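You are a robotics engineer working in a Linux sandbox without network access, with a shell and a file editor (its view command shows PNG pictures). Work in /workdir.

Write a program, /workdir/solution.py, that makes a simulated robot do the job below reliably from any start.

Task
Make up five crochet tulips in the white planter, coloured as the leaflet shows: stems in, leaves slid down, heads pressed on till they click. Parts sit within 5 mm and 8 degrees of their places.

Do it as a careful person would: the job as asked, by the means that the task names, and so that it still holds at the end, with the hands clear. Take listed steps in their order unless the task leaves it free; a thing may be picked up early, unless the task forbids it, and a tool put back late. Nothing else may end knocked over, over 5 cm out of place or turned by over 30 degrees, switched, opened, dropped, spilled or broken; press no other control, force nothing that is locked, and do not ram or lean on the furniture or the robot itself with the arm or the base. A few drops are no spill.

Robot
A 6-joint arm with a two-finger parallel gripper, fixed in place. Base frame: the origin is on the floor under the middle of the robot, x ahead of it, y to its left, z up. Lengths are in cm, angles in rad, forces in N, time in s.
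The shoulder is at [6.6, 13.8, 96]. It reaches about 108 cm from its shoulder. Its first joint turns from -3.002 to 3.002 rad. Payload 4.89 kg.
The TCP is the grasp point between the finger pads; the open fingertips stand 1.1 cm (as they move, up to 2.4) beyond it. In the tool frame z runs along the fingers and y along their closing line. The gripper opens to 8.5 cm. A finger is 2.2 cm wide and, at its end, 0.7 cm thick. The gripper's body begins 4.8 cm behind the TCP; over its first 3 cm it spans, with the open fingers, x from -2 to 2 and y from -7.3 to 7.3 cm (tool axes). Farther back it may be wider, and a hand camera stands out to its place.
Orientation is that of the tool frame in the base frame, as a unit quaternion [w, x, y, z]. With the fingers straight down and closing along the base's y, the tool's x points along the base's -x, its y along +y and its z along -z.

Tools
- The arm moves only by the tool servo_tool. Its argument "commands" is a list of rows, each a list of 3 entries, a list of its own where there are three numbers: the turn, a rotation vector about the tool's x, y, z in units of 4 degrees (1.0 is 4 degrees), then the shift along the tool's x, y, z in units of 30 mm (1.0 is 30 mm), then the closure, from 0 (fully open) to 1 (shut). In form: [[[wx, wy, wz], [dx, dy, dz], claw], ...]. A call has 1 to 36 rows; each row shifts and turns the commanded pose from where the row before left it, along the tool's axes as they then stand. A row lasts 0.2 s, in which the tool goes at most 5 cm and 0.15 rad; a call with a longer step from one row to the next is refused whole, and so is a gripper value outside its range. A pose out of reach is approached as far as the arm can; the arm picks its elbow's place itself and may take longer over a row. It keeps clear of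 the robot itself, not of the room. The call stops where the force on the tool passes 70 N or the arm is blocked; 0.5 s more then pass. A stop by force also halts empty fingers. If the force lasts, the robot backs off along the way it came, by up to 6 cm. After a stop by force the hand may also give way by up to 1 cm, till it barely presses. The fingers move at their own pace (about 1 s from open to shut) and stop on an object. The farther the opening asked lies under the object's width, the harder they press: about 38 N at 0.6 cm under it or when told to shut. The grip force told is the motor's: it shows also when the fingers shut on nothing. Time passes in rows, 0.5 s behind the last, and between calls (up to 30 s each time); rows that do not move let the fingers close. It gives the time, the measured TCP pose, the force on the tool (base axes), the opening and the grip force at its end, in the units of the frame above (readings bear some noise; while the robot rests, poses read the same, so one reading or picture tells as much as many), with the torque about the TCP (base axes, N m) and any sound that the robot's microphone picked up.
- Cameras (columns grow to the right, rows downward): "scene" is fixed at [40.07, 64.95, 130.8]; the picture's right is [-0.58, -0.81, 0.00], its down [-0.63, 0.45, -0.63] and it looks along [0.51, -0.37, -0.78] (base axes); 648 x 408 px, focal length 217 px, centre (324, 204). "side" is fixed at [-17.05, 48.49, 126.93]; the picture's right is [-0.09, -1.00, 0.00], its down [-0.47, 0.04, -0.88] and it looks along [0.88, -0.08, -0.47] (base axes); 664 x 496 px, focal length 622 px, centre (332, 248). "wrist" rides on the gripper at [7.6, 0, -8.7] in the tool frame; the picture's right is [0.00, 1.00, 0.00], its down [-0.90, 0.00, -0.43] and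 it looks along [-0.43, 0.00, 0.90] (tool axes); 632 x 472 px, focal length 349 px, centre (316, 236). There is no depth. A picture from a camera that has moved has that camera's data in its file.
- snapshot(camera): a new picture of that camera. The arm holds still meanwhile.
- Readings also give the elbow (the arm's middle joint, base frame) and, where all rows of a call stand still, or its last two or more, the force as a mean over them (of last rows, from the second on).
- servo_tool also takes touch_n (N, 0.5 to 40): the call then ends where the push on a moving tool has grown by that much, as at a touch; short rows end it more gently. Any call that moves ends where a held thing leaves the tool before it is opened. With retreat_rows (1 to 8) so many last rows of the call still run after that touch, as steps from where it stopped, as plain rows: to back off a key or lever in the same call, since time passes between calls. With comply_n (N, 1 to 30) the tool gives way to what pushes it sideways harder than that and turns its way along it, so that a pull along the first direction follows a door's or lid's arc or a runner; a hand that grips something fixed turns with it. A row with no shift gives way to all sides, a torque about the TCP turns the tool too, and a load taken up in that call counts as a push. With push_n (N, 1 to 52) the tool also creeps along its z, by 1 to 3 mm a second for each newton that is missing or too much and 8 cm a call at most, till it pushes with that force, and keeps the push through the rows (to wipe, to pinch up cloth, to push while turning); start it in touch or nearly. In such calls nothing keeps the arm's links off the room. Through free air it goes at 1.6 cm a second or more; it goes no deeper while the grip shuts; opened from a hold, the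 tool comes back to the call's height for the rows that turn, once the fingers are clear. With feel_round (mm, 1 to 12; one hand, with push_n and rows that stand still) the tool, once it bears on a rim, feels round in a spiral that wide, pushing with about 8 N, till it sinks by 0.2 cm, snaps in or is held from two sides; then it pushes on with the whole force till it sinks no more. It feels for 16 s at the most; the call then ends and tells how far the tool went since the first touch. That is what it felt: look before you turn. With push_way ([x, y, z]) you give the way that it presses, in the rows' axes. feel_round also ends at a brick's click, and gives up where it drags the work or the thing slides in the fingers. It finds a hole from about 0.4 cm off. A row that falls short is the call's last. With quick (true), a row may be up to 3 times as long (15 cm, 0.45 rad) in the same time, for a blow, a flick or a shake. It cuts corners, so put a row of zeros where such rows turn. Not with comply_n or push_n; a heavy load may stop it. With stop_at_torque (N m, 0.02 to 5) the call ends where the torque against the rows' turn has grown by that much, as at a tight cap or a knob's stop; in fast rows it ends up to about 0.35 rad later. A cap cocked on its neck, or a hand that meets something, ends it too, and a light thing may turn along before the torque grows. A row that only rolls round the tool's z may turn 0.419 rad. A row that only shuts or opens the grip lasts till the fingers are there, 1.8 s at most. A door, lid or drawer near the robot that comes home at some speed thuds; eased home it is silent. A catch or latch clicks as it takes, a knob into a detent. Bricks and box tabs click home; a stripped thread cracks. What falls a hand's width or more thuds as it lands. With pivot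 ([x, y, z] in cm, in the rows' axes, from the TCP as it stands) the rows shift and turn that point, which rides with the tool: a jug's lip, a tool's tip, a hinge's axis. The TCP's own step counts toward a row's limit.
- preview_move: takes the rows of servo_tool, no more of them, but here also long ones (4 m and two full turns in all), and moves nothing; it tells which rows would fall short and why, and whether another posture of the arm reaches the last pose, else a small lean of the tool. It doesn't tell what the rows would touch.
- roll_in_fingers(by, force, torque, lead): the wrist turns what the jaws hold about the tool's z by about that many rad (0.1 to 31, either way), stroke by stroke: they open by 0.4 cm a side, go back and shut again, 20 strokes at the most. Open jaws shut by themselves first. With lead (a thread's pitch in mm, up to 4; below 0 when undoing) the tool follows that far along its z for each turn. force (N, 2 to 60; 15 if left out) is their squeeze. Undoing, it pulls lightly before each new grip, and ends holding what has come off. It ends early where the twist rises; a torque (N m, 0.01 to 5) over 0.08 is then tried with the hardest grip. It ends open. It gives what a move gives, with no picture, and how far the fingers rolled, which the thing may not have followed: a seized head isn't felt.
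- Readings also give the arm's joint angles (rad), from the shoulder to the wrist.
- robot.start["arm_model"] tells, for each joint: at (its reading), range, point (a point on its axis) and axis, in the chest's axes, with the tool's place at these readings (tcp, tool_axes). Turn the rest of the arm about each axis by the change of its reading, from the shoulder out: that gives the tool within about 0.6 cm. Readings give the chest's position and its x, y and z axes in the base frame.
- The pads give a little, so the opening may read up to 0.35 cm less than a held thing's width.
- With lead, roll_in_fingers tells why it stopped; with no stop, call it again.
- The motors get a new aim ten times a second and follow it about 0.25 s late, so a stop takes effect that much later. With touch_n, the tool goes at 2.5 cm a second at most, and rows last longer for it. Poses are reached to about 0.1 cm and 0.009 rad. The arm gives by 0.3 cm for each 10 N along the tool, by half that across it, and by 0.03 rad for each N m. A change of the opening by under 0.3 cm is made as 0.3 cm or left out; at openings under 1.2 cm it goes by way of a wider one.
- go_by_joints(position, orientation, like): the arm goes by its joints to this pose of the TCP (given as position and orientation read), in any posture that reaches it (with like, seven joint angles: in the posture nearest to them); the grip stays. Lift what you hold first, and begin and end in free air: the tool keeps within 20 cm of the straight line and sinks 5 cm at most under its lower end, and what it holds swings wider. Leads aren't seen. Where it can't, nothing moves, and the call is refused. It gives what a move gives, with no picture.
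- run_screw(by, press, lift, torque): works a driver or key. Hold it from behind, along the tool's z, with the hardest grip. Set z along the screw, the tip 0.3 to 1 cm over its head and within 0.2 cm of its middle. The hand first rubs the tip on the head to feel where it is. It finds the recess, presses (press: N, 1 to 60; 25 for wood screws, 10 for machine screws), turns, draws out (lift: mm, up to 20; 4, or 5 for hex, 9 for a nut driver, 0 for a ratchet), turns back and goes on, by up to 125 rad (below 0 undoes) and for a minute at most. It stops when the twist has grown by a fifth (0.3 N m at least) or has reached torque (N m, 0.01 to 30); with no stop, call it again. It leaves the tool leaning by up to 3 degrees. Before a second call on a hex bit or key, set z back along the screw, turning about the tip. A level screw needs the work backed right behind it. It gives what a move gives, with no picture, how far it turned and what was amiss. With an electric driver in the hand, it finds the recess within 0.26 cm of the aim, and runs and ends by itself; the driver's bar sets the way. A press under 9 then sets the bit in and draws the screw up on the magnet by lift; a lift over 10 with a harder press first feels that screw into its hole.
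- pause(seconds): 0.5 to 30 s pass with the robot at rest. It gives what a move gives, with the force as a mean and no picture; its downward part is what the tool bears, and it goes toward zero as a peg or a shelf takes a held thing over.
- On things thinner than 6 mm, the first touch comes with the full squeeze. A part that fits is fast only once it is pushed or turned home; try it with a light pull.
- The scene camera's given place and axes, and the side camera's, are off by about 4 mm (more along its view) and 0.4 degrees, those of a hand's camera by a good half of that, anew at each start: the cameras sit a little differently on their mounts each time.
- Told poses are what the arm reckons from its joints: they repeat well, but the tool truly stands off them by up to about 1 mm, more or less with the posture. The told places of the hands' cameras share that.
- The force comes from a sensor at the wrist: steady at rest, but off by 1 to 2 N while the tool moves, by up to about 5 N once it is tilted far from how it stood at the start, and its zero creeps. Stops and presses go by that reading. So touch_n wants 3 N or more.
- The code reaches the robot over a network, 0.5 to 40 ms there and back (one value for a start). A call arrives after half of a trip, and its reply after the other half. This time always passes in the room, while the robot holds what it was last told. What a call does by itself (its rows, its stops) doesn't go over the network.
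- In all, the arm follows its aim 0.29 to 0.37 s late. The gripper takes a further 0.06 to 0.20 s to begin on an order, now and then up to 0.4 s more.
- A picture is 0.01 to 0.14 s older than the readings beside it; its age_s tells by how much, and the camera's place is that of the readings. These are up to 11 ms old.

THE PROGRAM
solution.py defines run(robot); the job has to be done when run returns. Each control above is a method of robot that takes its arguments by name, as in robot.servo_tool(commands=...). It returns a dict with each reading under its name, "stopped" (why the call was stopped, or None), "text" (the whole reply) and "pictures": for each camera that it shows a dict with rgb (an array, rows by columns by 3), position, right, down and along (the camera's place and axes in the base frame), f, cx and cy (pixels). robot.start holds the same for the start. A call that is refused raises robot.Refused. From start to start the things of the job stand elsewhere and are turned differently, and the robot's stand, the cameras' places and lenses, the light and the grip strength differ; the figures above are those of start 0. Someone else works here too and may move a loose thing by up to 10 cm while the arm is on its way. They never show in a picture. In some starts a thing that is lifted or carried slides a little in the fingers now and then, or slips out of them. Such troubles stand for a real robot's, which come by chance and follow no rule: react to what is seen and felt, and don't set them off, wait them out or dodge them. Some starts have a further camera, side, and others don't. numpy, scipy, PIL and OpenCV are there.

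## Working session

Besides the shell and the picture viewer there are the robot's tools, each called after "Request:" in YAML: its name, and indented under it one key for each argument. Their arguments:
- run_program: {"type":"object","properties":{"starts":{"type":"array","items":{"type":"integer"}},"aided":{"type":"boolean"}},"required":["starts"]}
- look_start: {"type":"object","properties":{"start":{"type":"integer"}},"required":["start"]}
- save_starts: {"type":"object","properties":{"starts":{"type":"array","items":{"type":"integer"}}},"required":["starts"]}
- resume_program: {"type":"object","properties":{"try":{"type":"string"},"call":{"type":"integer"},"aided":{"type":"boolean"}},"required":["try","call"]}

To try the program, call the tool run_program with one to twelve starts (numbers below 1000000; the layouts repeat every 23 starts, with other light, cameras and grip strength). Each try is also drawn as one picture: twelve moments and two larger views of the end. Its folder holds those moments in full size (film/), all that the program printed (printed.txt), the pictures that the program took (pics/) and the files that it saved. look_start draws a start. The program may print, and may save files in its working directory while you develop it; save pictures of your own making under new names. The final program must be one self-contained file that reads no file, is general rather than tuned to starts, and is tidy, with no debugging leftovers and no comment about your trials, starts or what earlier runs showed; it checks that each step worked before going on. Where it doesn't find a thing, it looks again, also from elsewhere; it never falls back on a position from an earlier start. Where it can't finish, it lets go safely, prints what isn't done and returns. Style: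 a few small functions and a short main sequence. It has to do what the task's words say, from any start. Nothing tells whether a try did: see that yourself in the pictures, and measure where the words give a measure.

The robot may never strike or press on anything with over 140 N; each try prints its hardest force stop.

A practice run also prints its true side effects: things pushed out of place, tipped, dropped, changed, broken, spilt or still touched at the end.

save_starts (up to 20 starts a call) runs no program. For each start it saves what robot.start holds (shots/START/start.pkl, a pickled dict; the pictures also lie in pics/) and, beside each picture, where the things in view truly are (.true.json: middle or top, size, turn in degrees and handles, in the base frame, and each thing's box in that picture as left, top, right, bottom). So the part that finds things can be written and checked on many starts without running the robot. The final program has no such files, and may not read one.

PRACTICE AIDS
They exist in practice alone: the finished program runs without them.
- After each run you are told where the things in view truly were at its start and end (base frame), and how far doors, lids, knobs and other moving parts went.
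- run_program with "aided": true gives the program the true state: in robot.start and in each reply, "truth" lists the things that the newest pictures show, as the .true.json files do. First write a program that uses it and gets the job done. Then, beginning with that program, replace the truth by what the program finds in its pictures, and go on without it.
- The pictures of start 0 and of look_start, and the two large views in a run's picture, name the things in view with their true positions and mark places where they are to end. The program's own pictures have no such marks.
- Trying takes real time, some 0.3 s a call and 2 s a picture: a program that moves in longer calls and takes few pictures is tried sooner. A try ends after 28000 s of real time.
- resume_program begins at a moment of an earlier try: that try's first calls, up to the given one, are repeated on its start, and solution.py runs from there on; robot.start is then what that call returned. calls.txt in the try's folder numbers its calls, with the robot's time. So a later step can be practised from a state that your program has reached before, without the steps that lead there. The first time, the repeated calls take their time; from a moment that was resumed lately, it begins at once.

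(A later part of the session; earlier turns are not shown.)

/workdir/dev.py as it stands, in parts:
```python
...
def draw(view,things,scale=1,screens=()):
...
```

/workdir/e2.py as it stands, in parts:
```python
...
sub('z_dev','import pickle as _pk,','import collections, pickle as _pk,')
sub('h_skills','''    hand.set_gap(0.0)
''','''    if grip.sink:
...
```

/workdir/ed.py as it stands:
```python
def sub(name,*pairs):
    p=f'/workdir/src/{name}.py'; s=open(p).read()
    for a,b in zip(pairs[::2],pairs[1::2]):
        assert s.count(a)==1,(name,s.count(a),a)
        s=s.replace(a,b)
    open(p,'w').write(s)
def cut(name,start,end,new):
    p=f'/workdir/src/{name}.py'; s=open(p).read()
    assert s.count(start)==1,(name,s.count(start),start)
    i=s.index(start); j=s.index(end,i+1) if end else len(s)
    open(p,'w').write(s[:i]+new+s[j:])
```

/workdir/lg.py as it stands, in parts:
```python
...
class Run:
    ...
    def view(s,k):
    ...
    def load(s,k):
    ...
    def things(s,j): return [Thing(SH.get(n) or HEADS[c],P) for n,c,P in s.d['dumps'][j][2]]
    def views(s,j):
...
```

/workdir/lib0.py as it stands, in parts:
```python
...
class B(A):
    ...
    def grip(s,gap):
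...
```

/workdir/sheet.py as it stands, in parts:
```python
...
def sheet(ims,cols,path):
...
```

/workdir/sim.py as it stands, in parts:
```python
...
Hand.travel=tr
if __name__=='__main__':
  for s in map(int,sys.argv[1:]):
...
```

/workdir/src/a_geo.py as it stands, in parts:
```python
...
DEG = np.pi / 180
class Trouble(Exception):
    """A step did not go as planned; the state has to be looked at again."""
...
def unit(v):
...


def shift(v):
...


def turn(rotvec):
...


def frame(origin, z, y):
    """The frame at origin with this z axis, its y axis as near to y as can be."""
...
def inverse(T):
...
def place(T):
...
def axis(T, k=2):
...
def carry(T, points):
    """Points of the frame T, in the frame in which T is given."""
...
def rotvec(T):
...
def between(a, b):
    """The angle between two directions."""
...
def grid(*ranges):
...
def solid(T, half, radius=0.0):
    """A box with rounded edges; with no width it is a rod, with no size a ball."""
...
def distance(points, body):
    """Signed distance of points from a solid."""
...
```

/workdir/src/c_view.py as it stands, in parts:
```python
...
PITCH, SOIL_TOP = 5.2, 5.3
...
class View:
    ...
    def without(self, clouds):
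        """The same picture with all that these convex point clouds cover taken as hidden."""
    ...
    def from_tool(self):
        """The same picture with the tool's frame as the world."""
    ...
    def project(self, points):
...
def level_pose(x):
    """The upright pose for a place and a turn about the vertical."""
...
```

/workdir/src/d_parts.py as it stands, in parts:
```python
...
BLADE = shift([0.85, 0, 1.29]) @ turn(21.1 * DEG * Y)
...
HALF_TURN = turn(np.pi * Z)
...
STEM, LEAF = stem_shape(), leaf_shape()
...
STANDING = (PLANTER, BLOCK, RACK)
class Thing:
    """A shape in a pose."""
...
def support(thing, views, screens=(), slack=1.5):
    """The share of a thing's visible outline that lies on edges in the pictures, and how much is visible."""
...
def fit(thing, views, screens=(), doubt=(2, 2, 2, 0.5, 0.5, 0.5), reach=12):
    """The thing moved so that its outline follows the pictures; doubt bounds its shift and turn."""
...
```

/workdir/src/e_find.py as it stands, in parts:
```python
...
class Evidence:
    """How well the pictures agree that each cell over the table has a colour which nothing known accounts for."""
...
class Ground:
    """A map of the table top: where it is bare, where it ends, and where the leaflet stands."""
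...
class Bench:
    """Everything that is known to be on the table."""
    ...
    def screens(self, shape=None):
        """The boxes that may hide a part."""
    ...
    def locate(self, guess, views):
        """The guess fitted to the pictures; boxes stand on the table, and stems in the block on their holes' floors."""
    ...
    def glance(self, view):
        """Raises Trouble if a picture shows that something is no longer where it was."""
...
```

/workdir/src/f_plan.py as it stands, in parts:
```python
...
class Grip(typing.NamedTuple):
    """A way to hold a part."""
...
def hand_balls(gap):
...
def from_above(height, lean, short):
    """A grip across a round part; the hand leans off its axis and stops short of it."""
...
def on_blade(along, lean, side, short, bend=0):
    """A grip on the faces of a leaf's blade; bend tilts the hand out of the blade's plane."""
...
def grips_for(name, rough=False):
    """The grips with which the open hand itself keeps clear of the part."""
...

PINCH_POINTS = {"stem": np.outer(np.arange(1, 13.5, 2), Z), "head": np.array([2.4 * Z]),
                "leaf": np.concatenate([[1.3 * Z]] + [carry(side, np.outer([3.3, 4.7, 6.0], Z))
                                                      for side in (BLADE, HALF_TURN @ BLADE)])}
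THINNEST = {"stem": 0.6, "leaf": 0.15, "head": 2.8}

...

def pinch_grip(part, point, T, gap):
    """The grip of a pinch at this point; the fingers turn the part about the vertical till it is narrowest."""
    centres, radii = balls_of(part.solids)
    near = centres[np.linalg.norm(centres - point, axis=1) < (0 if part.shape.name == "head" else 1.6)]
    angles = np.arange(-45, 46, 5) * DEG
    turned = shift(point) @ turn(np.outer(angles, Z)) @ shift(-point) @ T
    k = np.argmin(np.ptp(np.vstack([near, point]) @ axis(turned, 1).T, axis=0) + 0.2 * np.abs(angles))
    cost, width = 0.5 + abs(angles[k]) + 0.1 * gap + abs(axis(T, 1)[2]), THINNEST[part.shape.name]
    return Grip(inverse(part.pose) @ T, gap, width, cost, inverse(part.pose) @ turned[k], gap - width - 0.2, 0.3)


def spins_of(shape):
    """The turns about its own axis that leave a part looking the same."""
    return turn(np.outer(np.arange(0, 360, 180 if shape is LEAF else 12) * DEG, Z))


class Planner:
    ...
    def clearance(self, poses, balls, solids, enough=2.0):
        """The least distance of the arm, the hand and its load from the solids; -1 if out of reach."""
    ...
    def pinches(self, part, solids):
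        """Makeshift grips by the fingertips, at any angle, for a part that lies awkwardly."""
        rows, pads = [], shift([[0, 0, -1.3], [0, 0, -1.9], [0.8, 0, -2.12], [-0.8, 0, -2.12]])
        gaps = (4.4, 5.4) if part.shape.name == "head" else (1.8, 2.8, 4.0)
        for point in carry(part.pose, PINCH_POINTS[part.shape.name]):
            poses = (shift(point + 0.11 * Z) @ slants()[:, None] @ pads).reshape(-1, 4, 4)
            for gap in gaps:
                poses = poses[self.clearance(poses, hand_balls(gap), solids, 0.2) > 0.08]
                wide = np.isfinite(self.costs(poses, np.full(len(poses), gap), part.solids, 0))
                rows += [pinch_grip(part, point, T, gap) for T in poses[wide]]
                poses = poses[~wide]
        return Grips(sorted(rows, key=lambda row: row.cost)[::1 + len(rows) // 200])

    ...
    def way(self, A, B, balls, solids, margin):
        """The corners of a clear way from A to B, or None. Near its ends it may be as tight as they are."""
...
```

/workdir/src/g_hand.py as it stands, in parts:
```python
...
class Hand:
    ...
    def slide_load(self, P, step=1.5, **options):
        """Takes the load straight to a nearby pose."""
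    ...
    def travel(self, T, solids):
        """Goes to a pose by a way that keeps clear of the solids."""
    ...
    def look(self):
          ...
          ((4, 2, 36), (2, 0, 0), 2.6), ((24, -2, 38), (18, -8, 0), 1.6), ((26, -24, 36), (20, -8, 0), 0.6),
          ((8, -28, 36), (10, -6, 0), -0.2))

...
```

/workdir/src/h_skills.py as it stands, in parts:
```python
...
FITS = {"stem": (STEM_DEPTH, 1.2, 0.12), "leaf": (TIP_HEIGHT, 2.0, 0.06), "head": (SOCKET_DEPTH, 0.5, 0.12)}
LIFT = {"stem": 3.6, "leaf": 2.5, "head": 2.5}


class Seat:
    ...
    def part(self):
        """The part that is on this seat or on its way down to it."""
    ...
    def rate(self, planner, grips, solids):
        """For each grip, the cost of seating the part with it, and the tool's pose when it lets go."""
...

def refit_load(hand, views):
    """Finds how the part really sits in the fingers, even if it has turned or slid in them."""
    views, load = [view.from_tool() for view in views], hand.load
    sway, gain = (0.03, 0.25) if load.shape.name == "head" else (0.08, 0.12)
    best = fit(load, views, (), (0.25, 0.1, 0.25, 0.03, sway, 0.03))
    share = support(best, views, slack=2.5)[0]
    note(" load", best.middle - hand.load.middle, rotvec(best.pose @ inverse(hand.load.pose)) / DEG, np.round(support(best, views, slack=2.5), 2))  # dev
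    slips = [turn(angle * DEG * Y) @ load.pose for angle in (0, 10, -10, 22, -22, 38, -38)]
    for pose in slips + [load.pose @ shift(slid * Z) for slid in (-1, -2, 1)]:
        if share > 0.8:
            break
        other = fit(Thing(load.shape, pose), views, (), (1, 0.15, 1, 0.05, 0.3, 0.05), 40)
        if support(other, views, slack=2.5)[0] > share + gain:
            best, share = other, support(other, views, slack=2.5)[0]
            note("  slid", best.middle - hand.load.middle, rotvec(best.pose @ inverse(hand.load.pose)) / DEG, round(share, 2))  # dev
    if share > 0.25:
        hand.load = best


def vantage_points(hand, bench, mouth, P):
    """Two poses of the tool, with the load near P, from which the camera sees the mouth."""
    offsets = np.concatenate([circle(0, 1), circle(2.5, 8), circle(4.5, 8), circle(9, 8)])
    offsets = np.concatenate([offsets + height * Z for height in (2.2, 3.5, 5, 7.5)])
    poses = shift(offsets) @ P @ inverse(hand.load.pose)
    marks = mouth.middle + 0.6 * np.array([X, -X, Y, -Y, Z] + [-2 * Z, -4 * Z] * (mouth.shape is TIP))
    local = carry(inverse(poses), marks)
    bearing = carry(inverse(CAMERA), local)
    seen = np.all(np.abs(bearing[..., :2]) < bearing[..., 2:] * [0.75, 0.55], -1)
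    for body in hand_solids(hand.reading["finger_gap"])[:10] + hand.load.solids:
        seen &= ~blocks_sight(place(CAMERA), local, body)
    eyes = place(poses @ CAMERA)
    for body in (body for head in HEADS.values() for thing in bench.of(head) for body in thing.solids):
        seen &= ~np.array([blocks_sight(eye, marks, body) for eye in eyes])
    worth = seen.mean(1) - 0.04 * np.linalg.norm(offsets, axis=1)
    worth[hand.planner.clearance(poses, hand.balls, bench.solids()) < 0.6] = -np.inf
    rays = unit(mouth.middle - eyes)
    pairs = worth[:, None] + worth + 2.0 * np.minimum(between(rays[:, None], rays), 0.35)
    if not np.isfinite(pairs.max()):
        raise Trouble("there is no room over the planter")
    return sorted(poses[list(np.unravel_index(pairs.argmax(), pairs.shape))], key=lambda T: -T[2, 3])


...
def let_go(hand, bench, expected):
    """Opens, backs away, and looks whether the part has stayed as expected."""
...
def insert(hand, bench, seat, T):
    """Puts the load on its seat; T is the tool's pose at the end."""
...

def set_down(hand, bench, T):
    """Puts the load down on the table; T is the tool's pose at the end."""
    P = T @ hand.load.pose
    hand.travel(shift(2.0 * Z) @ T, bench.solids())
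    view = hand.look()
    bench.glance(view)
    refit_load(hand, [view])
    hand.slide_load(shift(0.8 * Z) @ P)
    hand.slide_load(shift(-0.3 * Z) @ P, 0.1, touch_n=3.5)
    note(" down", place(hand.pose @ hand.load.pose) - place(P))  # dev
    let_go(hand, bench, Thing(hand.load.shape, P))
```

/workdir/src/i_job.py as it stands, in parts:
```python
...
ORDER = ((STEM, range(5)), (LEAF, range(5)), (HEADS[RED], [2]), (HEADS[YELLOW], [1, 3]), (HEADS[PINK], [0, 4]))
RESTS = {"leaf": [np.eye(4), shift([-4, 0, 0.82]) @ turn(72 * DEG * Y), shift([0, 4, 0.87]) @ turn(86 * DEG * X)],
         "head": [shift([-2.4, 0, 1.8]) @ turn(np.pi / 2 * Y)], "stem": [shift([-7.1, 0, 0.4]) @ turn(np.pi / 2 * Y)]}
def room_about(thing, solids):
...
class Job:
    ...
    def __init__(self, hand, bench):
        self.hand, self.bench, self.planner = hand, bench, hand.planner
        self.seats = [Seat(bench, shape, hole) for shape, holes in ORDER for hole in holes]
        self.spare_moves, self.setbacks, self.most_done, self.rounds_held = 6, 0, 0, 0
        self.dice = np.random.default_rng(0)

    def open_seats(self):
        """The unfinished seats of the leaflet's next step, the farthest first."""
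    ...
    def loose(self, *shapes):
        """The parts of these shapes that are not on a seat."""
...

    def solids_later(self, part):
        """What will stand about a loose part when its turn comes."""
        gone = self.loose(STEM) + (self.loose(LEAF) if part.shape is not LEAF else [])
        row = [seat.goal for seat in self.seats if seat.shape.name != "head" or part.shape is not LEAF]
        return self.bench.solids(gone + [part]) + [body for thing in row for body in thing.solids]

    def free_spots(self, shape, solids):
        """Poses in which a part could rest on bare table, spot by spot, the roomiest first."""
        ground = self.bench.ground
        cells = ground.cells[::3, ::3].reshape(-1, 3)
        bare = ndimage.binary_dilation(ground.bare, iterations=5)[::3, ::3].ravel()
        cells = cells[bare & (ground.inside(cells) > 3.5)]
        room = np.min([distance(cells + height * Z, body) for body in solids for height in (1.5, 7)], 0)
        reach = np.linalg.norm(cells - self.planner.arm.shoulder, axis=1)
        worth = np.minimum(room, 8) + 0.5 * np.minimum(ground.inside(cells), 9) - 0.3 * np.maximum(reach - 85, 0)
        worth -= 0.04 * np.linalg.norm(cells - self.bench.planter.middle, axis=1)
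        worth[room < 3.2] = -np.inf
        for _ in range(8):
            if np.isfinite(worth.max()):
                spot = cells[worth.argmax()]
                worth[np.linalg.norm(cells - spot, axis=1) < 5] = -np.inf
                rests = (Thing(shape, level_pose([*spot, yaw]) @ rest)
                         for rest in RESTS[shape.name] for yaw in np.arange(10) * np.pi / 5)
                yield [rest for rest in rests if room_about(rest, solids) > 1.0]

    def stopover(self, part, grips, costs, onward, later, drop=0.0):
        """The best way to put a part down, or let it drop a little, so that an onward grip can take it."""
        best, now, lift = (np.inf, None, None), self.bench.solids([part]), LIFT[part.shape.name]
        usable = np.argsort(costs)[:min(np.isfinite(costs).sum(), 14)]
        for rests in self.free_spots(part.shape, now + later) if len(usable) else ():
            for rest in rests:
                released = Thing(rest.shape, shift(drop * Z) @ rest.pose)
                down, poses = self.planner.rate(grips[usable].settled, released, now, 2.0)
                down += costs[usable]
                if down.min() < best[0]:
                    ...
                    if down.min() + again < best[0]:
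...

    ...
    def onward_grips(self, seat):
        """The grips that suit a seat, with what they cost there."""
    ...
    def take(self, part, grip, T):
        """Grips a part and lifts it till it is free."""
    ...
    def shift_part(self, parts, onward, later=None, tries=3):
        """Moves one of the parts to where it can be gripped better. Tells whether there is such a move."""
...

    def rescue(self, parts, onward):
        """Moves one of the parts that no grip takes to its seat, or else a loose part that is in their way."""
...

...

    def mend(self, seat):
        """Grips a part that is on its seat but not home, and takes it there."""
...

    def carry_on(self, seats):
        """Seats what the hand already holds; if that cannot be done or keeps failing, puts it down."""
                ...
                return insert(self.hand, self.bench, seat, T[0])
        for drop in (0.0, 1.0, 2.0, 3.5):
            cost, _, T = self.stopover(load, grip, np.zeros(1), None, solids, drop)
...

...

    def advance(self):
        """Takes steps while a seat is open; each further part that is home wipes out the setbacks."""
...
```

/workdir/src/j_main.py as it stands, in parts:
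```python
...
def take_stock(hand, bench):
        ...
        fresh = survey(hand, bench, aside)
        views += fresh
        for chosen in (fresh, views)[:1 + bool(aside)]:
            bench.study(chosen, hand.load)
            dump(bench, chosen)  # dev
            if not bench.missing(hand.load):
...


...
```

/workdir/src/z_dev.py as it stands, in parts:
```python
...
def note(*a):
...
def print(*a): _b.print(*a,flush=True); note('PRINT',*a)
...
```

View /workdir/v/sheet.png

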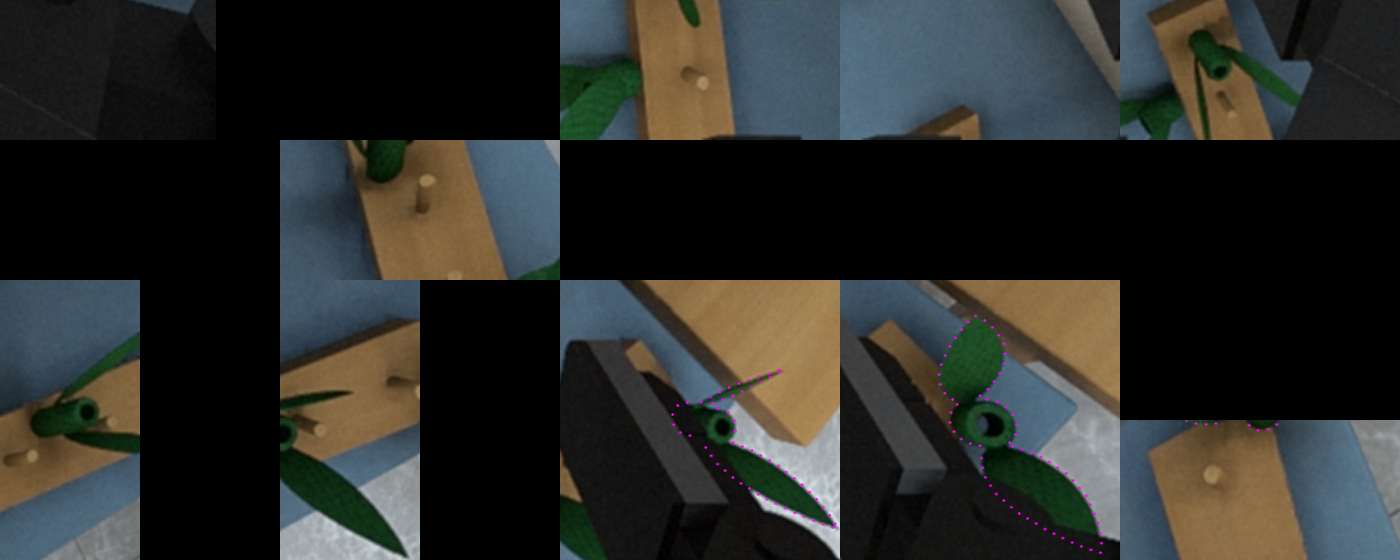

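```bash
cd /workdir; export OMP_NUM_THREADS=1 OPENBLAS_NUM_THREADS=1; cp -r src src_bak3; cat > e3.py <<'EOF'
from ed import *
cut('f_plan','PINCH_POINTS = ','THINNEST','''BLADE_POINTS = [side @ shift(along * Z) for side in (BLADE, HALF_TURN @ BLADE) for along in (3.3, 4.7, 5.7)]
PINCH_POINTS = {"stem": shift(np.outer(np.arange(1, 13.5, 2), Z)), "head": [shift(2.4 * Z)],
                "leaf": [shift(1.3 * Z), *BLADE_POINTS]}
''')
cut('f_plan','def pinch_grip(','def spins_of(','''def pinch_grip(part, spot, T, gap):
    """The grip of a pinch at a spot on a part; the fingers turn a blade flat and a round piece square to them."""
    y, name = axis(T, 1), part.shape.name
    on_a_blade = name == "leaf" and between(axis(spot), axis(part.pose)) > 0.1
    across = y - axis(spot) * (y @ axis(spot)) * (name != "head")
    closing = axis(spot, 0) * np.sign(y @ axis(spot, 0)) if on_a_blade else across
    angle = between(y, closing)
    settled = shift(place(spot)) @ turn(angle * unit(np.cross(y, closing))) @ shift(-place(spot)) @ T
    cost, local = 0.5 + 3 * angle ** 2 + 0.1 * gap + abs(y[2]), inverse(part.pose)
    return Grip(local @ T, gap, THINNEST[name], cost, local @ settled, gap - THINNEST[name] - 0.2, 0.3)


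def holds(name):
    """A net over all the poses in which a part can sit between the pads, in the tool's frame."""
    leans, heights = range(0, 360, 12), {"stem": np.arange(1, 15), "leaf": [1.4], "head": [2.5]}[name]
    grips = [from_above(height, lean, 1.4) for height in heights for lean in leans]
    if name == "leaf":
        grips += [on_blade(along, lean, side, 1.4) for along in (3, 4.5, 6, 7) for lean in leans for side in (-1, 1)]
    return inverse(np.array(grips))


''')
sub('f_plan','''        for point in carry(part.pose, PINCH_POINTS[part.shape.name]):
            poses = (shift(point + 0.11 * Z)''','''        for spot in part.pose @ PINCH_POINTS[part.shape.name]:
            poses = (shift(place(spot) + 0.11 * Z)''','pinch_grip(part, point, T, gap) for','pinch_grip(part, spot, T, gap) for')
cut('h_skills','    slips = [turn(','    if share > 0.25:','''    slips = [turn(angle * DEG * Y) @ load.pose for angle in (0, 10, -10, 22, -22, 38, -38)]
    slips += [load.pose @ shift(slid * Z) for slid in (-1, -2, 1)]
    for enough, pose in itertools.chain(((0.8, pose) for pose in slips), ((0.6, pose) for pose in likely_holds(load.shape, views))):
        if share > enough:
            break
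        other = fit(Thing(load.shape, pose), views, (), (1, 0.15, 1, 0.05, 0.3, 0.05), 40)
        if support(other, views, slack=2.5)[0] > share + gain:
            best, share = other, support(other, views, slack=2.5)[0]
            note("  slid", best.middle - hand.load.middle, rotvec(best.pose @ inverse(hand.load.pose)) / DEG, round(share, 2))  # dev
''')
sub('h_skills','def refit_load(','''def likely_holds(shape, views):
    """The poses between the pads whose outlines come nearest to edges in the pictures."""
    poses = holds(shape.name)
    shares, counts = np.array([support(Thing(shape, pose), views[:2], slack=12) for pose in poses]).T
    yield from poses[np.argsort((0.4 - shares) * np.sqrt(counts))[:8]]


def refit_load(''')
EOF
python e3.py; cat > t19.py <<'EOF'
from lg import *
class H: pass
ims=[]
for name,ks in (('035_start300',[98]),('035_start300',[100,103,106]),('035_start300',[23,24])):
    R=Run(name); h=H(); h.load=R.load(ks[0] if ks[0]<100 else 98); v=[R.view(k) for k in ks]; t=time.time()
    print(ks); refit_load(h,v); print(time.time()-t, place(h.load.pose),axis(h.load.pose))
    ims.append(draw(v[0].from_tool(),[h.load],1))
sheet(ims,2,'v/sheet.png')
EOF
python t19.py
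```

```text
[98]
 load [-0.09  0.13  0.18] [ 0.09 -5.92 -4.32] [ 0.09 92.  ]
  slid [ 0.14 -2.   -1.57] [-42.41  90.39  21.25] 0.39
  slid [-0.1  -2.16 -0.46] [71.4   3.84  4.96] 0.81
0.6269865036010742 [ 7.77 -0.2   4.09] [-0.88 -0.37 -0.29]
[100, 103, 106]
 load [0.87 0.04 0.25] [ 1.16  3.81 -4.4 ] [  0.13 309.  ]
  slid [-7.2  -1.14 29.28] [-20.93  35.91  -9.51] 0.33
  slid [-0.02 -2.12 -0.32] [68.77  7.19  2.26] 0.8
1.3500146865844727 [ 7.87 -0.15  4.13] [-0.9  -0.38 -0.21]
[23, 24]
 load [0. 0. 0.] [ 0. -0.  0.] [ 0. 33.]
  slid [-2.3   0.02 -1.51] [ -1.39 -39.19  -0.09] 0.21
  slid [ 4.07  1.2  -4.66] [-8.95 -4.17 -2.95] 0.39
0.9175882339477539 [0.62 2.51 6.69] [ 0.32 -0.16 -0.93]
```

View /workdir/v/sheet.png

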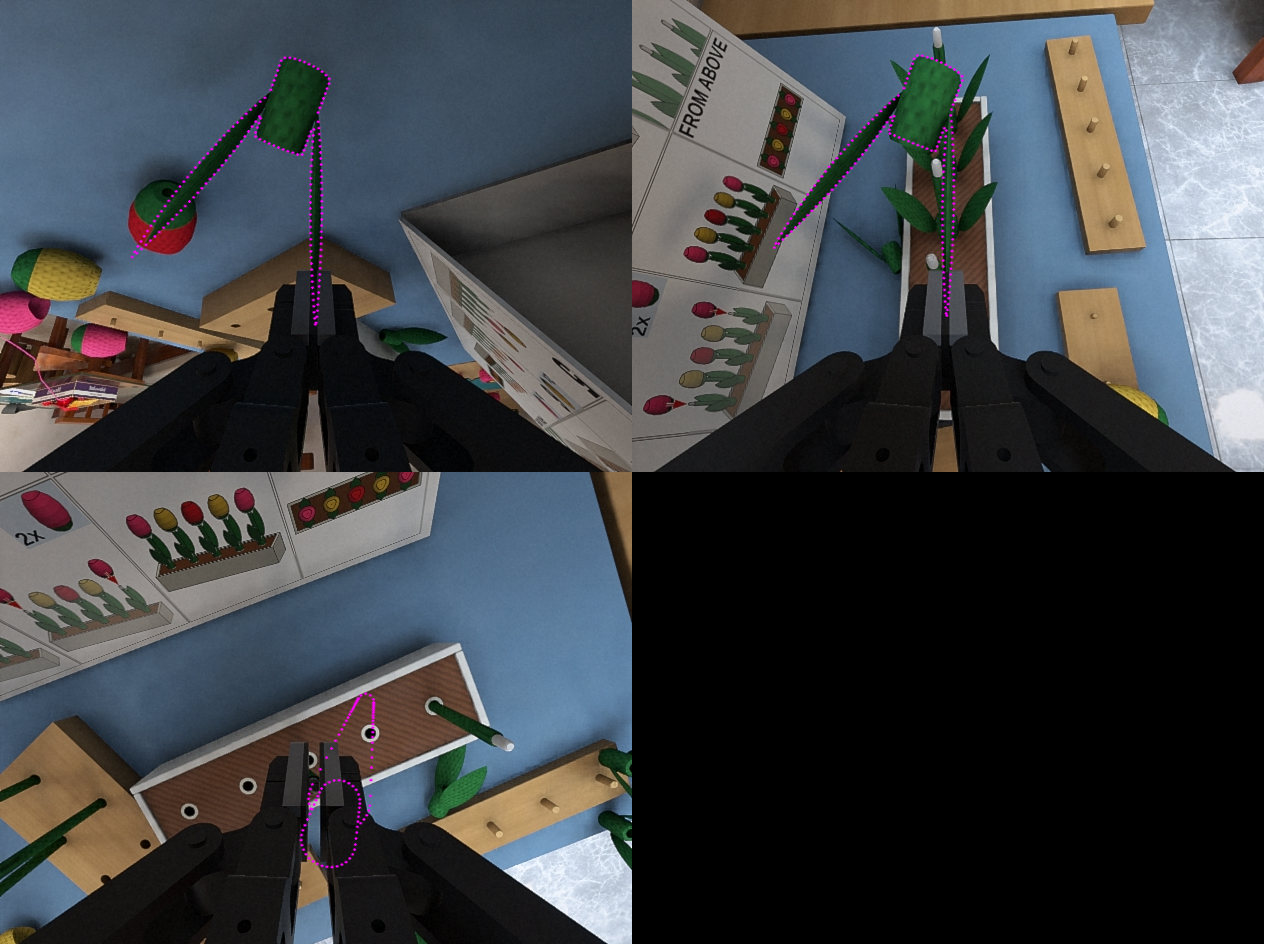

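```bash
cd /workdir; export OMP_NUM_THREADS=1 OPENBLAS_NUM_THREADS=1; cat > ld.py <<'EOF'
import glob,re,collections,sys
for f in sorted(glob.glob('runs/*/notes.txt')):
    if int(f[5:8])<19: continue
    L=open(f).read().split('\n'); k=''
    for i,l in enumerate(L):
        if l.startswith(('PLACE','SHIFT')): k=' '.join(l.split()[:2])
        if l.startswith(' load'):
            s,n=map(float,re.findall(r'\[([^\]]*)\]',l)[-1].split()); j=i+1
            while L[j].startswith('  slid'): s=float(L[j].split()[-1]); j+=1
            if s<0.62: print(f[5:-10],k,s,n,'|',L[j][:60])
EOF
python ld.py
```

```text
021_start91 PLACE stem 0.53 16.0 |  mouth [ 0.04 -0.02  0.02] [ 0.88 22.  ]
022_start47 PLACE stem 0.51 48.0 |  mouth [ 0.01 -0.02 -0.02] [ 0.88 23.  ]
022_start47 PLACE stem 0.28 66.0 |  mouth [ 0.01 -0.01 -0.01] [ 0.84 22.  ]
022_start47 PLACE stem 0.34 96.0 |  mouth [ 0.03 -0.03 -0.  ] [ 0.91 30.  ]
022_start47 SHIFT leaf 0.53 29.0 |  down [ 0.03 -0.04  0.04]
025_start128 PLACE stem 0.59 14.0 |  mouth [ 0.76  0.01 -0.  ] [ 0.88 22.  ]
027_start303 PLACE head 0.6 98.0 |  mouth [ 0.09  0.25 -0.01] [ 0.58 40.  ]
035_start300 PLACE stem 0.58 16.0 |  mouth [0.02 0.   0.01] [ 0.88 22.  ]
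035_start300 PLACE stem 0.39 33.0 |  mouth [ 0.01 -0.01  0.01] [ 0.88 22.  ]
035_start300 PLACE stem 0.41 46.0 |  down [-0.02  0.01 -0.11]
035_start300 PLACE stem 0.24 14.0 |  mouth [0.02 0.   0.01] [ 0.8 12. ]
035_start300 SHIFT leaf 0.39 92.0 | STOPPED clock: 777.2 | position: [85.0, -23.68, 84.76] | ori
035_start302 PLACE head 0.58 117.0 |  mouth [-0.    0.35  0.07] [  0.42 119.  ]
```

```bash
cd /workdir; export OMP_NUM_THREADS=1 OPENBLAS_NUM_THREADS=1; cat > e4.py <<'EOF'
from ed import *
cut('h_skills','def refit_load(','def vantage_points(','''def refit_load(hand, views):
    """Finds how the part really sits in the fingers, even if it has turned or slid in them.

    Tells whether the pictures agree with that.
    """
    views, load = [view.from_tool() for view in views], hand.load
    sway, gain = (0.03, 0.25) if load.shape.name == "head" else (0.08, 0.12)
    best = fit(load, views, (), (0.25, 0.1, 0.25, 0.03, sway, 0.03))
    share, count = support(best, views, slack=2.5)
    note(" load", best.middle - hand.load.middle, rotvec(best.pose @ inverse(hand.load.pose)) / DEG, np.round(support(best, views, slack=2.5), 2))  # dev
    slips = [turn(angle * DEG * Y) @ load.pose for angle in (0, 10, -10, 22, -22, 38, -38)]
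    slips += [load.pose @ shift(slid * Z) for slid in (-1, -2, 1)]
    for guesses, enough in ((slips, 0.8), (likely_holds(load.shape, views), 0.5)):
        for pose in guesses if share < enough else ():
            other = fit(Thing(load.shape, pose), views, (), (1, 0.15, 1, 0.05, 0.3, 0.05), 40)
            held = min(distance(PADS, body).min() for body in other.solids) < 0.2
            if held and support(other, views, slack=2.5)[0] > max(share + gain, 0.4):
                best, share = other, support(other, views, slack=2.5)[0]
                note("  slid", best.middle - hand.load.middle, rotvec(best.pose @ inverse(hand.load.pose)) / DEG, round(share, 2))  # dev
    if share > 0.25:
        hand.load = best
    return share > 0.25 or count < 30


''')
sub('h_skills','''    refit_load(hand, views)
    return shift(find''','''    if not refit_load(hand, views):
        raise Trouble("the part has shifted in the fingers")
    return shift(find''',
'''LIFT = {"stem": 3.6, "leaf": 2.5, "head": 2.5}
''','''LIFT = {"stem": 3.6, "leaf": 2.5, "head": 2.5}
PADS = grid(np.linspace(-1, 1, 5), [0], np.linspace(-1, 2.5, 8)).reshape(-1, 3)
''')
cut('h_skills','def set_down(',None,'''def set_down(hand, bench, T):
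    """Puts the load down on the table; T is the tool's pose at the end."""
    P = T @ hand.load.pose
    hand.travel(shift(2.0 * Z) @ T, bench.solids())
    view = hand.look()
    bench.glance(view)
    refit_load(hand, [view])
    if hand.planner.clearance(P @ inverse(hand.load.pose[None]), hand_balls(hand.grip.gap), bench.solids())[0] < -0.3:
        raise Trouble("the part has shifted in the fingers")
    hand.slide_load(shift(0.8 * Z) @ P, touch_n=8)
    hand.slide_load(shift(-0.3 * Z) @ P, 0.1, touch_n=3.5)
    note(" down", place(hand.pose @ hand.load.pose) - place(P))  # dev
    let_go(hand, bench, Thing(hand.load.shape, P))
''')
sub('g_hand','''          ((8, -28, 36), (10, -6, 0), -0.2))''','''          ((12, -32, 36), (14, -24, 0), 0.2), ((8, -28, 36), (10, -6, 0), -0.2))''')
sub('j_main','''        views += fresh
''','''        views += fresh
        if hand.load:
            refit_load(hand, fresh[::3])
''')
sub('i_job','''    def solids_later(self, part):
        """What will stand about a loose part when its turn comes."""
        gone = self.loose(STEM) + (self.loose(LEAF) if part.shape is not LEAF else [])
        row = [seat.goal for seat in self.seats if seat.shape.name != "head" or part.shape is not LEAF]
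        return self.bench.solids(gone + [part]) + [body for thing in row for body in thing.solids]

    def free_spots(self, shape, solids):
        """Poses in which a part could rest on bare table, spot by spot, the roomiest first."""''',
'''    def solids_later(self, part, gone=()):
        """What will stand about a loose part when its turn comes."""
        steps = STEPS[:STEPS.index(part.shape.name) + 1]
        gone = [part, *gone] + [other for other in self.loose(*PARTS) if other.shape.name in steps[:-1]]
        row = [seat.goal for seat in self.seats if seat.shape.name in steps]
        return self.bench.solids(gone) + [body for thing in row for body in thing.solids]

    def shut_in(self, part, gone=()):
        """Whether a part will be hard to grip once the planter has filled up, and harder than now."""
        grips, lift = grips_for(part.shape.name), LIFT[part.shape.name]
        then = self.planner.rate(grips, part, self.solids_later(part, gone), lift + 4)[0].min()
        return then > 1.6 and then >= self.planner.rate(grips, part, self.bench.solids([part]), lift)[0].min() + 0.3

    def free_spots(self, shape, rests, solids):
        """A part in these resting poses on bare table, spot by spot, the roomiest first."""''',
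'''                rests = (Thing(shape, level_pose([*spot, yaw]) @ rest)
                         for rest in RESTS[shape.name] for yaw in np.arange(10) * np.pi / 5)
                yield [rest for rest in rests if room_about(rest, solids) > 1.0]

    def stopover(self, part, grips, costs, onward, later, drop=0.0):''',
'''                parts = (Thing(shape, level_pose([*spot, yaw]) @ rest)
                         for rest in rests for yaw in np.arange(10) * np.pi / 5)
                yield [part for part in parts if room_about(part, solids) > 1.0]

    def stopover(self, part, grips, costs, onward, later, drop=0.0, rests=None):''',
'''        for rests in self.free_spots(part.shape, now + later) if len(usable) else ():
            for rest in rests:''','''        for spot in self.free_spots(part.shape, rests or RESTS[part.shape.name], now + later) if len(usable) else ():
            for rest in spot:''',
'''RESTS = {"leaf"''','''STEPS, PARTS = ("stem", "leaf", "head"), [shape for shape, _ in ORDER]
RESTS = {"leaf"''')
cut('i_job','    def rescue(','    def mend(','''    def rescue(self, parts, seat):
        """Moves one of the parts that no grip takes to the seat, or else a loose part that is in their way."""
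        solids = [body for part in parts for body in part.solids]
        others = [other for other in self.loose(*PARTS) if other not in parts]
        near = sorted((other for other in others if room_about(other, solids) < 7),
                      key=lambda other: room_about(other, solids))
        onward = self.onward_grips(seat)
        return bool(onward.rows) and (self.shift_part(parts, onward) or self.shift_part(near, None))

    def make_room(self):
        """Brings forward a part that the stems would shut in. Tells whether there was one."""
        for part in self.loose(*PARTS[1:]):
            if part not in self.checked and self.spare_moves:
                self.checked.append(part)
                if self.shut_in(part):
                    self.spare_moves -= 1
                    if self.shift_part([part], grips_for(part.shape.name), self.solids_later(part), 2):
                        return True
        return False

    def clear_row(self):
        """Takes away a part that has fallen into the planter. Tells whether there was one."""
        soil = [solid(self.bench.planter.pose @ shift((SOIL_TOP + 2) * Z), [12.5, 2.0, 2])]
        return self.shift_part([part for part in self.loose(*PARTS) if room_about(part, soil) < 0], None)

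''')
sub('i_job','''        self.dice = ''','''        self.checked, self.dice = [], ''')
cut('i_job','        for drop in (0.0, 1.0, 2.0, 3.5):','    def advance(','''        centres, radii = self.hand.balls
        hanging = shift((centres[:, 2] + radii).max() * Z) @ turn(np.pi * Y) @ load.pose
        for drop, rests in ((0.0, None), (1.0, None), (0.25, [hanging])):
            cost, _, T = self.stopover(load, grip, np.zeros(1), None, solids, drop, rests)
            if np.isfinite(cost):
                return set_down(self.hand, self.bench, T)
        raise Trouble("there is no place to put the part down")

    def seat_one(self, parts, seats):
        """Takes the handiest part to the first seat that a grip suits. Tells whether there is one."""
        grips = grips_for(seats[0].shape.name)
        picks = [self.picks(part, grips) for part in parts]
        costs = np.array([cost for cost, _ in picks])
        for seat in seats:
            seating, ends = seat.rate(self.planner, grips, self.bench.solids())
            total = costs + seating
            if np.isfinite(total.min()):
                i, k = np.unravel_index(total.argmin(), total.shape)
                note("PLACE", seat.shape.name, seat.hole, "grip", k, np.round([costs[i, k], seating[k], grips.cost[k]], 2), "t", self.hand.reading["clock"])  # dev
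                self.take(parts[i], grips.rows[k], picks[i][1][k])
                insert(self.hand, self.bench, seat, ends[k])
                return True
        return False

    def step(self):
        """Seats one more part, or does what has to come before that. Parts that would get shut in go first."""
        seats = self.open_seats()
        shape = seats[0].shape
        if self.hand.load:
            return self.carry_on(seats)
        for seat in seats:
            if seat.part:
                return self.mend(seat)
        if self.clear_row() or len(seats) == 5 and shape is STEM and self.make_room():
            return None
        parts = self.loose(shape)
        if not parts:
            raise Trouble(f"a {shape.name} is missing")
        urgent = [part for part in parts if self.shut_in(part, parts)]
        for chosen, places in ((urgent, seats[:1]), (parts, seats)):
            if chosen and (self.seat_one(chosen, places) or self.rescue(chosen, seats[0])):
                return None
        raise Trouble(f"no grip gets a {shape.name} to its place")

''')
EOF
python e4.py; python t19.py; (time python sim.py 0 1 2 3 4 5 7 8 9 10 11 12 > v/a.txt 2>&1 &  python sim.py 13 14 15 16 17 18 19 20 21 22 > v/b.txt 2>&1; wait); cat v/a.txt v/b.txt | cut -c1-260
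```

```text
[98]
 load [-0.09  0.13  0.18] [ 0.09 -5.92 -4.32] [ 0.09 92.  ]
  slid [-0.1  -2.16 -0.46] [71.4   3.84  4.96] 0.81
1.2017390727996826 [ 7.77 -0.2   4.09] [-0.88 -0.37 -0.29]
[100, 103, 106]
 load [0.87 0.04 0.25] [ 1.16  3.81 -4.4 ] [  0.13 309.  ]
  slid [-0.02 -2.12 -0.32] [68.77  7.19  2.26] 0.8
2.05059552192688 [ 7.87 -0.15  4.13] [-0.9  -0.38 -0.21]
[23, 24]
 load [0. 0. 0.] [ 0. -0.  0.] [ 0. 33.]
0.9396047592163086 [-2.92  0.   11.61] [ 0.26  0.   -0.97]
0 [32s] SHIFT-head(2.19ro) s4 s3 s2 s1 s0 l4 l3 l2 l1 l0(0|0.7,1.5)^2 h2 h3 h1(-75|1.0,0.8) h4 h0
1 [32s] SHIFT-head(1.32) SHIFT-leaf(1.23) s4 s3 s2 s1 s0 SHIFT-leaf(7.3pi) l4 l3 l2 l1 l0(20|0.8,1.0) h2 h3 h1 h4(-60|0.8,2.0) h0(-75|1.1,0.6)
2 [25s] SHIFT-leaf(1.89) s4 s3 s2 s1 s0 l4 l3 l2 l1 l0(-20|0.7,1.0) h2 h3(45|1.1,0.7) h1(-75|1.1,0.6) h4(45|1.2,0.7) h0
3 [23s] s4 s3 s2 s1 s0 l4 l3 l2 l1 l0(-40|1.1,1.2) h2 h3 SHIFT-head(1.97) h1 h4(-60|0.6,1.1) SHIFT-head(2.58) h0
4 [35s] SHIFT-head(2.24) s4 s3 s2 s1 s0 l4 l3 l2 l1 l0 h2 h3(60|0.9,0.6) SHIFT-head(1.92) h1 h0(-75|0.8,0.7) SHIFT-head(2.22) h4
5 [23s] s4 s3 s2 s1 s0 l4(30|0.5,1.1) l3 l2 l1(-20|0.7,1.5) l0(0|1.5,1.7)^5 h2 h3(45|1.6,1.3) h1(-75|1.9,0.6) h4(45|1.2,1.4) h0
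7 [27s] SHIFT-head(2.01) SHIFT-head(1.98) SHIFT-head(1.58) s4 s3 s2 s1 s0 l4 l3 l2 l1 l0(20|0.5,1.0) h2 h3 h1 h4 h0
8 [23s] s4 s3 s2 s1 s0 l4 l3 l2 l1 l0 h2 h3(-60|0.7,1.0) h1 h4 h0
9 [25s] s4 s3 s2 s1 s0 l4 l3 l2 l1 l0(40|0.6,1.3) h2(-45|2.0,0.4) h3 h1(60|1.7,0.6) h0 SHIFT-head(2.97) h4(-30|1.2,0.4)
10 [23s] s4 s3 s2 s1 s0 l4 l3 l2 l1(20|0.7,1.0) l0(45|1.2,1.2) h2 h3(-60|1.0,0.6) SHIFT-head(2.47) h1 h4(-60|0.9,0.9) h0(-75|1.0,0.5)
11 [29s] SHIFT-head(2.49ro) s4 s3 s2 s1 s0 l4 l3 l2 l1 l0(0|0.4,1.5)^2 h2 h3 SHIFT-head(3.06) h1 h4 h0
12 [25s] s4 s3 s2 s1 s0 l4 l3 l2 l1(-20|0.6,1.0) l0(0|1.5,1.7)^5 h2 h3(45|1.2,0.7) SHIFT-head(1.98) h1 h4(-60|0.6,2.0) SHIFT-head(2.46) h0
13 [24s] SHIFT-leaf(3.01) s4 s3 s2 s1 s0 l4 l3 l2(20|0.5,1.0) l1 l0(0|0.3,1.5)^2 h2 h3(-60|2.4,2.0) h1(-75|1.1,0.6) h4(45|1.1,0.7) h0
14 [25s] SHIFT-head(1.97ro) s4 s3 s2 s1 s0 l4 l3 l2 l1 l0(20|0.5,1.0) h2 h3 h1 h4 h0
15 [25s] s4 s3 s2 s1 s0 l4 l3(20|0.6,1.0) l2 l1(30|0.5,1.2) l0(45|1.5,1.2) h2(-45|1.3,0.4) h3 h1 h0 SHIFT-head(2.5) h4
16 [28s] SHIFT-leaf(2.47ro) SHIFT-leaf(1.21) s4 s3 s2 s1 s0 l4 l3 l2 l1(20|0.7,1.0) l0(70|1.4,2.4)^7 h2 h3 h1(-75|1.1,0.5) h4 h0(-75|1.0,0.5)
17 [25s] s4 s3 s2 s1 s0 l4 l3 l2 l1 l0 SHIFT-head(2.79) h2 h3 h1(-75|1.0,0.6) h4(60|0.9,1.0) h0
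18 [41s] SHIFT-head(2.35ro) s4 s3 s2 s1 s0 SHIFT-leaf(5.55pi) l4 l3 l2 l1 l0(20|0.7,1.0) h2 h3 h1 h4 h0
19 [26s] SHIFT-head(2.31ro) s4 s3 s2 s1 s0 l4 l3 l2 l1 l0 h2 h3 h1 h4(-60|0.5,2.0) SHIFT-head(1.82) h0
20 [28s] SHIFT-head(2.52ro) SHIFT-leaf(2.87) s4 s3 s2 s1 s0 l4 l3 l2 l1 l0 h2(75|1.2,0.8) h3(-60|0.9,1.0) h1 h4(-60|0.6,2.0) SHIFT-head(2.33) h0
Traceback (most recent call last):
  File "/workdir/sim.py", line 42, in <module>
    OUT=[]; t=time.time(); st=pickle.load(open(f'shots/{s}/start.pkl','rb')); r=FR(st); h=r.h=Hand(r); b=getbench(s); h.planner.level=b.level; j=Job(h,b)
                                                                                                         ~~~~~~~~^^^
  File "/workdir/sim.py", line 5, in getbench
    T,fixed,g=pickle.load(open(f'v/bench{s}.pkl','rb'))
                          ~~~~^^^^^^^^^^^^^^^^^^^^^^^^
FileNotFoundError: [Errno 2] No such file or directory: 'v/bench21.pkl'
real	5m22.761s
user	4m46.111s
sys	0m4.134s
```

```bash
cd /workdir; export OMP_NUM_THREADS=1 OPENBLAS_NUM_THREADS=1; sed 's/^if __name__/_si=Job.shut_in\nJob.shut_in=lambda s,p,g=():False if g else _si(s,p)\nif __name__/' sim.py > sim2.py; python sim2.py 1 & python sim2.py 18; wait; grep -h -E "SHIFT" runs/02[0-7]_start{1,24,47,116,300,18,64,133}/notes.txt 2>/dev/null | cut -c1-120
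```

```text
1 [22s] SHIFT-head(1.32) SHIFT-leaf(1.23) s4 s3 s2 s1 s0 l4 l3 l2 l1 SHIFT-leaf(7.17pi) l0(-20|0.7,1.0) h2 h3 h1 h4(-60|0.8,2.0) h0(-75|1.1,0.6)
18 [24s] SHIFT-head(2.35ro) s4 s3 s2 s1 s0 l4 l3 l2(20|0.7,1.0) l1(20|3.7,1.0) SHIFT-leaf(5.82ro) l0(45|1.6,1.2) h2 h3 h1 h4 h0
SHIFT head [ 77.44 -58.05  75.79] to [ 71.82 -22.86  77.2 ] 1.27 7 False 0.0
SHIFT leaf [ 67.39 -83.41  75.35] to [ 80.38 -23.79  81.1 ] 1.23 3 False 0.0
SHIFT leaf [ 59.83 -69.32  75.26] to [ 85.02 -23.88  77.14] 6.63 99 True 0.3
SHIFT head [ 56.86 -41.64  75.85] to [ 81.72 -31.97  77.27] 2.34 119 True 0.0
SHIFT leaf [ 57.36 -78.08  75.3 ] to [ 82.22 -21.46  76.66] 5.61 139 True 0.0
```

```bash
cd /workdir; export OMP_NUM_THREADS=1 OPENBLAS_NUM_THREADS=1; cat > t20.py <<'EOF'
from lg import *
R=Run('035_start301')
for j,d in enumerate(R.d['dumps'][:6]):
    th=R.things(j); I=inverse(th[0].pose)
    print(j,d[0],d[1],[ (np.round(place(I@t.pose),1).tolist(),np.round(axis(I@t.pose),1).tolist()) for t in th if t.shape is LEAF])
ims=[]
for j in (3,4,8,9):
    th=R.things(j); b=Bench(th[0]); b.things=th; V=R.views(j); b.ground=Ground(V,b.planter); I=inverse(th[0].pose)
    ev=Evidence(V,b.planter,b.things,b.ground)
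    clouds=[carry(p.pose,c) for p in th if p.shape not in STANDING for _,c in p.shape.pieces]; M=[v.without(clouds) for v in V]
    print('dump',j,len(V))
    for g in ev.guesses(LEAF):
        a=b.locate(g,V); m=b.locate(g,M)
        print('  guess',place(I@g.pose),axis(I@g.pose),'plain',place(I@a.pose),np.round(support(a,V,b.screens()),2),'masked',place(I@m.pose),axis(I@m.pose),np.round(support(m,M,b.screens()),2))
V=R.views(3); t=[x for x in R.things(2) if x.shape is LEAF]
for v in V:
    u=v.project(R.things(2)[0].middle).astype(int); im=cv2.resize(v.rgb[:,:,::-1],None,fx=2,fy=2); im=np.pad(im,((300,300),(300,300),(0,0))); u=np.clip(u,0,[632,472])*2+300
    ims.append(im[u[1]-140:u[1]+140,u[0]-140:u[0]+140])
sheet(ims,5,'v/sheet.png')
EOF
python t20.py
```

```text
0 11 10 [([5.1, -7.7, 0.0], [-0.0, -0.0, 1.0]), ([-2.8, 8.0, 0.0], [0.0, -0.0, 1.0]), ([17.5, 2.2, 0.0], [0.0, -0.0, 1.0]), ([14.3, -12.1, 1.4], [-0.0, 0.0, 1.0]), ([27.4, -14.9, -0.0], [-0.0, 0.0, 1.0])]
1 35 10 [([5.1, -7.7, 0.0], [-0.0, -0.0, 1.0]), ([-2.8, 8.0, 0.0], [-0.0, -0.0, 1.0]), ([14.3, -12.1, 1.4], [-0.0, 0.0, 1.0]), ([27.3, -14.9, 0.0], [-0.0, 0.0, 1.0]), ([-35.2, 3.9, 0.0], [0.0, -0.0, 1.0])]
2 62 10 [([10.4, 0.1, 5.2], [0.0, 0.0, 1.0]), ([5.1, -7.7, -0.0], [-0.0, -0.0, 1.0]), ([-2.8, 8.0, -0.0], [-0.0, -0.0, 1.0]), ([-35.2, 3.9, 0.0], [0.0, -0.0, 1.0]), ([3.5, -0.4, 5.7], [-0.6, -0.2, 0.8])]
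3 81 10 [([10.4, 0.1, 5.2], [0.0, -0.0, 1.0]), ([5.2, -0.1, 5.2], [0.0, 0.0, 1.0]), ([-0.1, 0.1, 5.2], [-0.0, 0.0, 1.0]), ([-2.8, 8.0, 0.0], [-0.0, 0.0, 1.0])]
4 91 10 [([10.4, 0.1, 5.2], [-0.0, 0.0, 1.0]), ([5.2, -0.0, 5.2], [0.0, 0.0, 1.0]), ([-0.1, 0.2, 5.2], [-0.0, 0.0, 1.0]), ([-2.8, 8.0, -0.0], [-0.0, -0.0, 1.0])]
5 91 20 [([10.4, 0.1, 5.2], [-0.0, -0.0, 1.0]), ([5.2, -0.1, 5.2], [0.0, 0.0, 1.0]), ([-0.1, 0.2, 5.2], [-0.0, 0.0, 1.0]), ([-2.8, 8.0, 0.0], [-0.0, -0.0, 1.0])]
dump 3 10
  guess [4.16 0.12 6.  ] [-0.97  0.2   0.15] plain [ 3.77 -0.05  6.11] [  0.48 454.  ] masked [ 3.79 -0.07  6.12] [-0.98  0.2   0.08] [  0.73 236.  ]
  guess [4.27 0.91 4.65] [-0.76 -0.36  0.54] plain [4.27 1.34 4.64] [  0.22 244.  ] masked [4.   1.77 3.84] [-0.62 -0.53  0.58] [  0.23 130.  ]
  guess [-2.15  5.29  6.99] [ 0.39 -0.92  0.01] plain [-2.27  4.95  6.78] [  0.11 400.  ] masked [-1.36  4.32  6.61] [ 0.38 -0.92 -0.07] [  0.15 231.  ]
  guess [ 3.72 -0.79  8.47] [-0.94  0.28 -0.2 ] plain [ 3.77 -0.05  6.11] [  0.48 454.  ] masked [ 3.79 -0.07  6.13] [-0.98  0.2   0.08] [  0.72 237.  ]
  guess [ 3.52 -0.5   3.91] [-0.51  0.36  0.78] plain [ 3.86 -0.91  4.53] [  0.17 269.  ] masked [ 3.78 -1.26  4.7 ] [-0.54  0.49  0.69] [  0.21 130.  ]
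dump 4 10
  guess [ 3.76 -0.28  6.  ] [-0.97  0.2   0.15] plain [ 3.76 -0.06  6.11] [  0.5 508. ] masked [ 3.77 -0.09  6.15] [-0.97  0.21  0.08] [  0.7 273. ]
  guess [3.87 0.91 5.05] [-0.76 -0.36  0.54] plain [3.99 0.95 4.7 ] [  0.17 274.  ] masked [4.22 1.14 4.17] [-0.7  -0.4   0.59] [  0.24 128.  ]
  guess [-2.15  5.29  6.99] [ 0.39 -0.92  0.01] plain [-2.33  4.65  6.82] [  0.14 456.  ] masked [-2.67  4.31  7.21] [ 0.55 -0.84 -0.03] [  0.19 224.  ]
  guess [ 3.72 -0.79  8.47] [-0.94  0.28 -0.2 ] plain [ 3.76 -0.05  6.12] [  0.5 508. ] masked [ 3.77 -0.09  6.15] [-0.97  0.21  0.08] [  0.7 273. ]
  guess [ 3.12 -0.78  4.89] [-0.52  0.56  0.65] plain [ 3.24 -0.25  5.48] [  0.18 410.  ] masked [ 3.33 -0.14  5.78] [-0.68  0.36  0.64] [  0.24 219.  ]
dump 8 10
  guess [ 3.76 -0.28  6.  ] [-0.97  0.2   0.15] plain [ 3.78 -0.04  6.05] [  0.48 452.  ] masked [ 3.79 -0.06  6.07] [-0.98  0.2   0.09] [  0.73 225.  ]
  guess [3.87 0.91 5.05] [-0.76 -0.36  0.54] plain [4.13 0.95 5.46] [  0.21 349.  ] masked [4.28 1.05 4.46] [-0.75 -0.38  0.54] [  0.22 117.  ]
  guess [ 3.72 -0.79  8.47] [-0.94  0.28 -0.2 ] plain [ 3.78 -0.04  6.07] [  0.48 452.  ] masked [ 3.79 -0.06  6.07] [-0.98  0.2   0.09] [  0.73 225.  ]
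  guess [-2.15  5.29  6.59] [ 0.39 -0.92  0.01] plain [-1.92  4.9   6.61] [  0.12 439.  ] masked [-2.21  5.08  4.99] [ 0.39 -0.89  0.23] [  0.16 204.  ]
  guess [ 3.12 -0.1   5.11] [-0.51  0.36  0.78] plain [ 3.26 -0.14  6.05] [  0.2 324. ] masked [ 3.79 -0.06  6.06] [-0.98  0.2   0.09] [  0.72 224.  ]
dump 9 10
  guess [4.16 0.12 6.  ] [-0.97  0.2   0.15] plain [ 3.78 -0.06  6.11] [  0.49 503.  ] masked [ 3.78 -0.07  6.11] [-0.98  0.2   0.08] [  0.69 253.  ]
  guess [3.22 1.04 4.46] [-0.59 -0.46  0.67] plain [4.26 1.33 4.93] [  0.18 313.  ] masked [4.24 0.93 3.91] [-0.71 -0.35  0.61] [  0.25 115.  ]
  guess [-2.15  4.89  6.99] [ 0.39 -0.92  0.01] plain [-2.43  4.74  6.22] [  0.15 430.  ] masked [-2.08  4.67  5.96] [ 0.43 -0.9   0.08] [  0.13 260.  ]
  guess [ 4.52 -1.19  8.07] [-0.94  0.28 -0.2 ] plain [ 3.78 -0.07  6.13] [  0.49 504.  ] masked [ 3.78 -0.07  6.12] [-0.98  0.2   0.08] [  0.69 254.  ]
  guess [4.17 0.14 4.42] [-0.69  0.18  0.7 ] plain [ 3.74 -0.31  4.86] [  0.2 344. ] masked [ 3.8  -0.74  6.21] [-0.84  0.33  0.43] [  0.25 180.  ]
```

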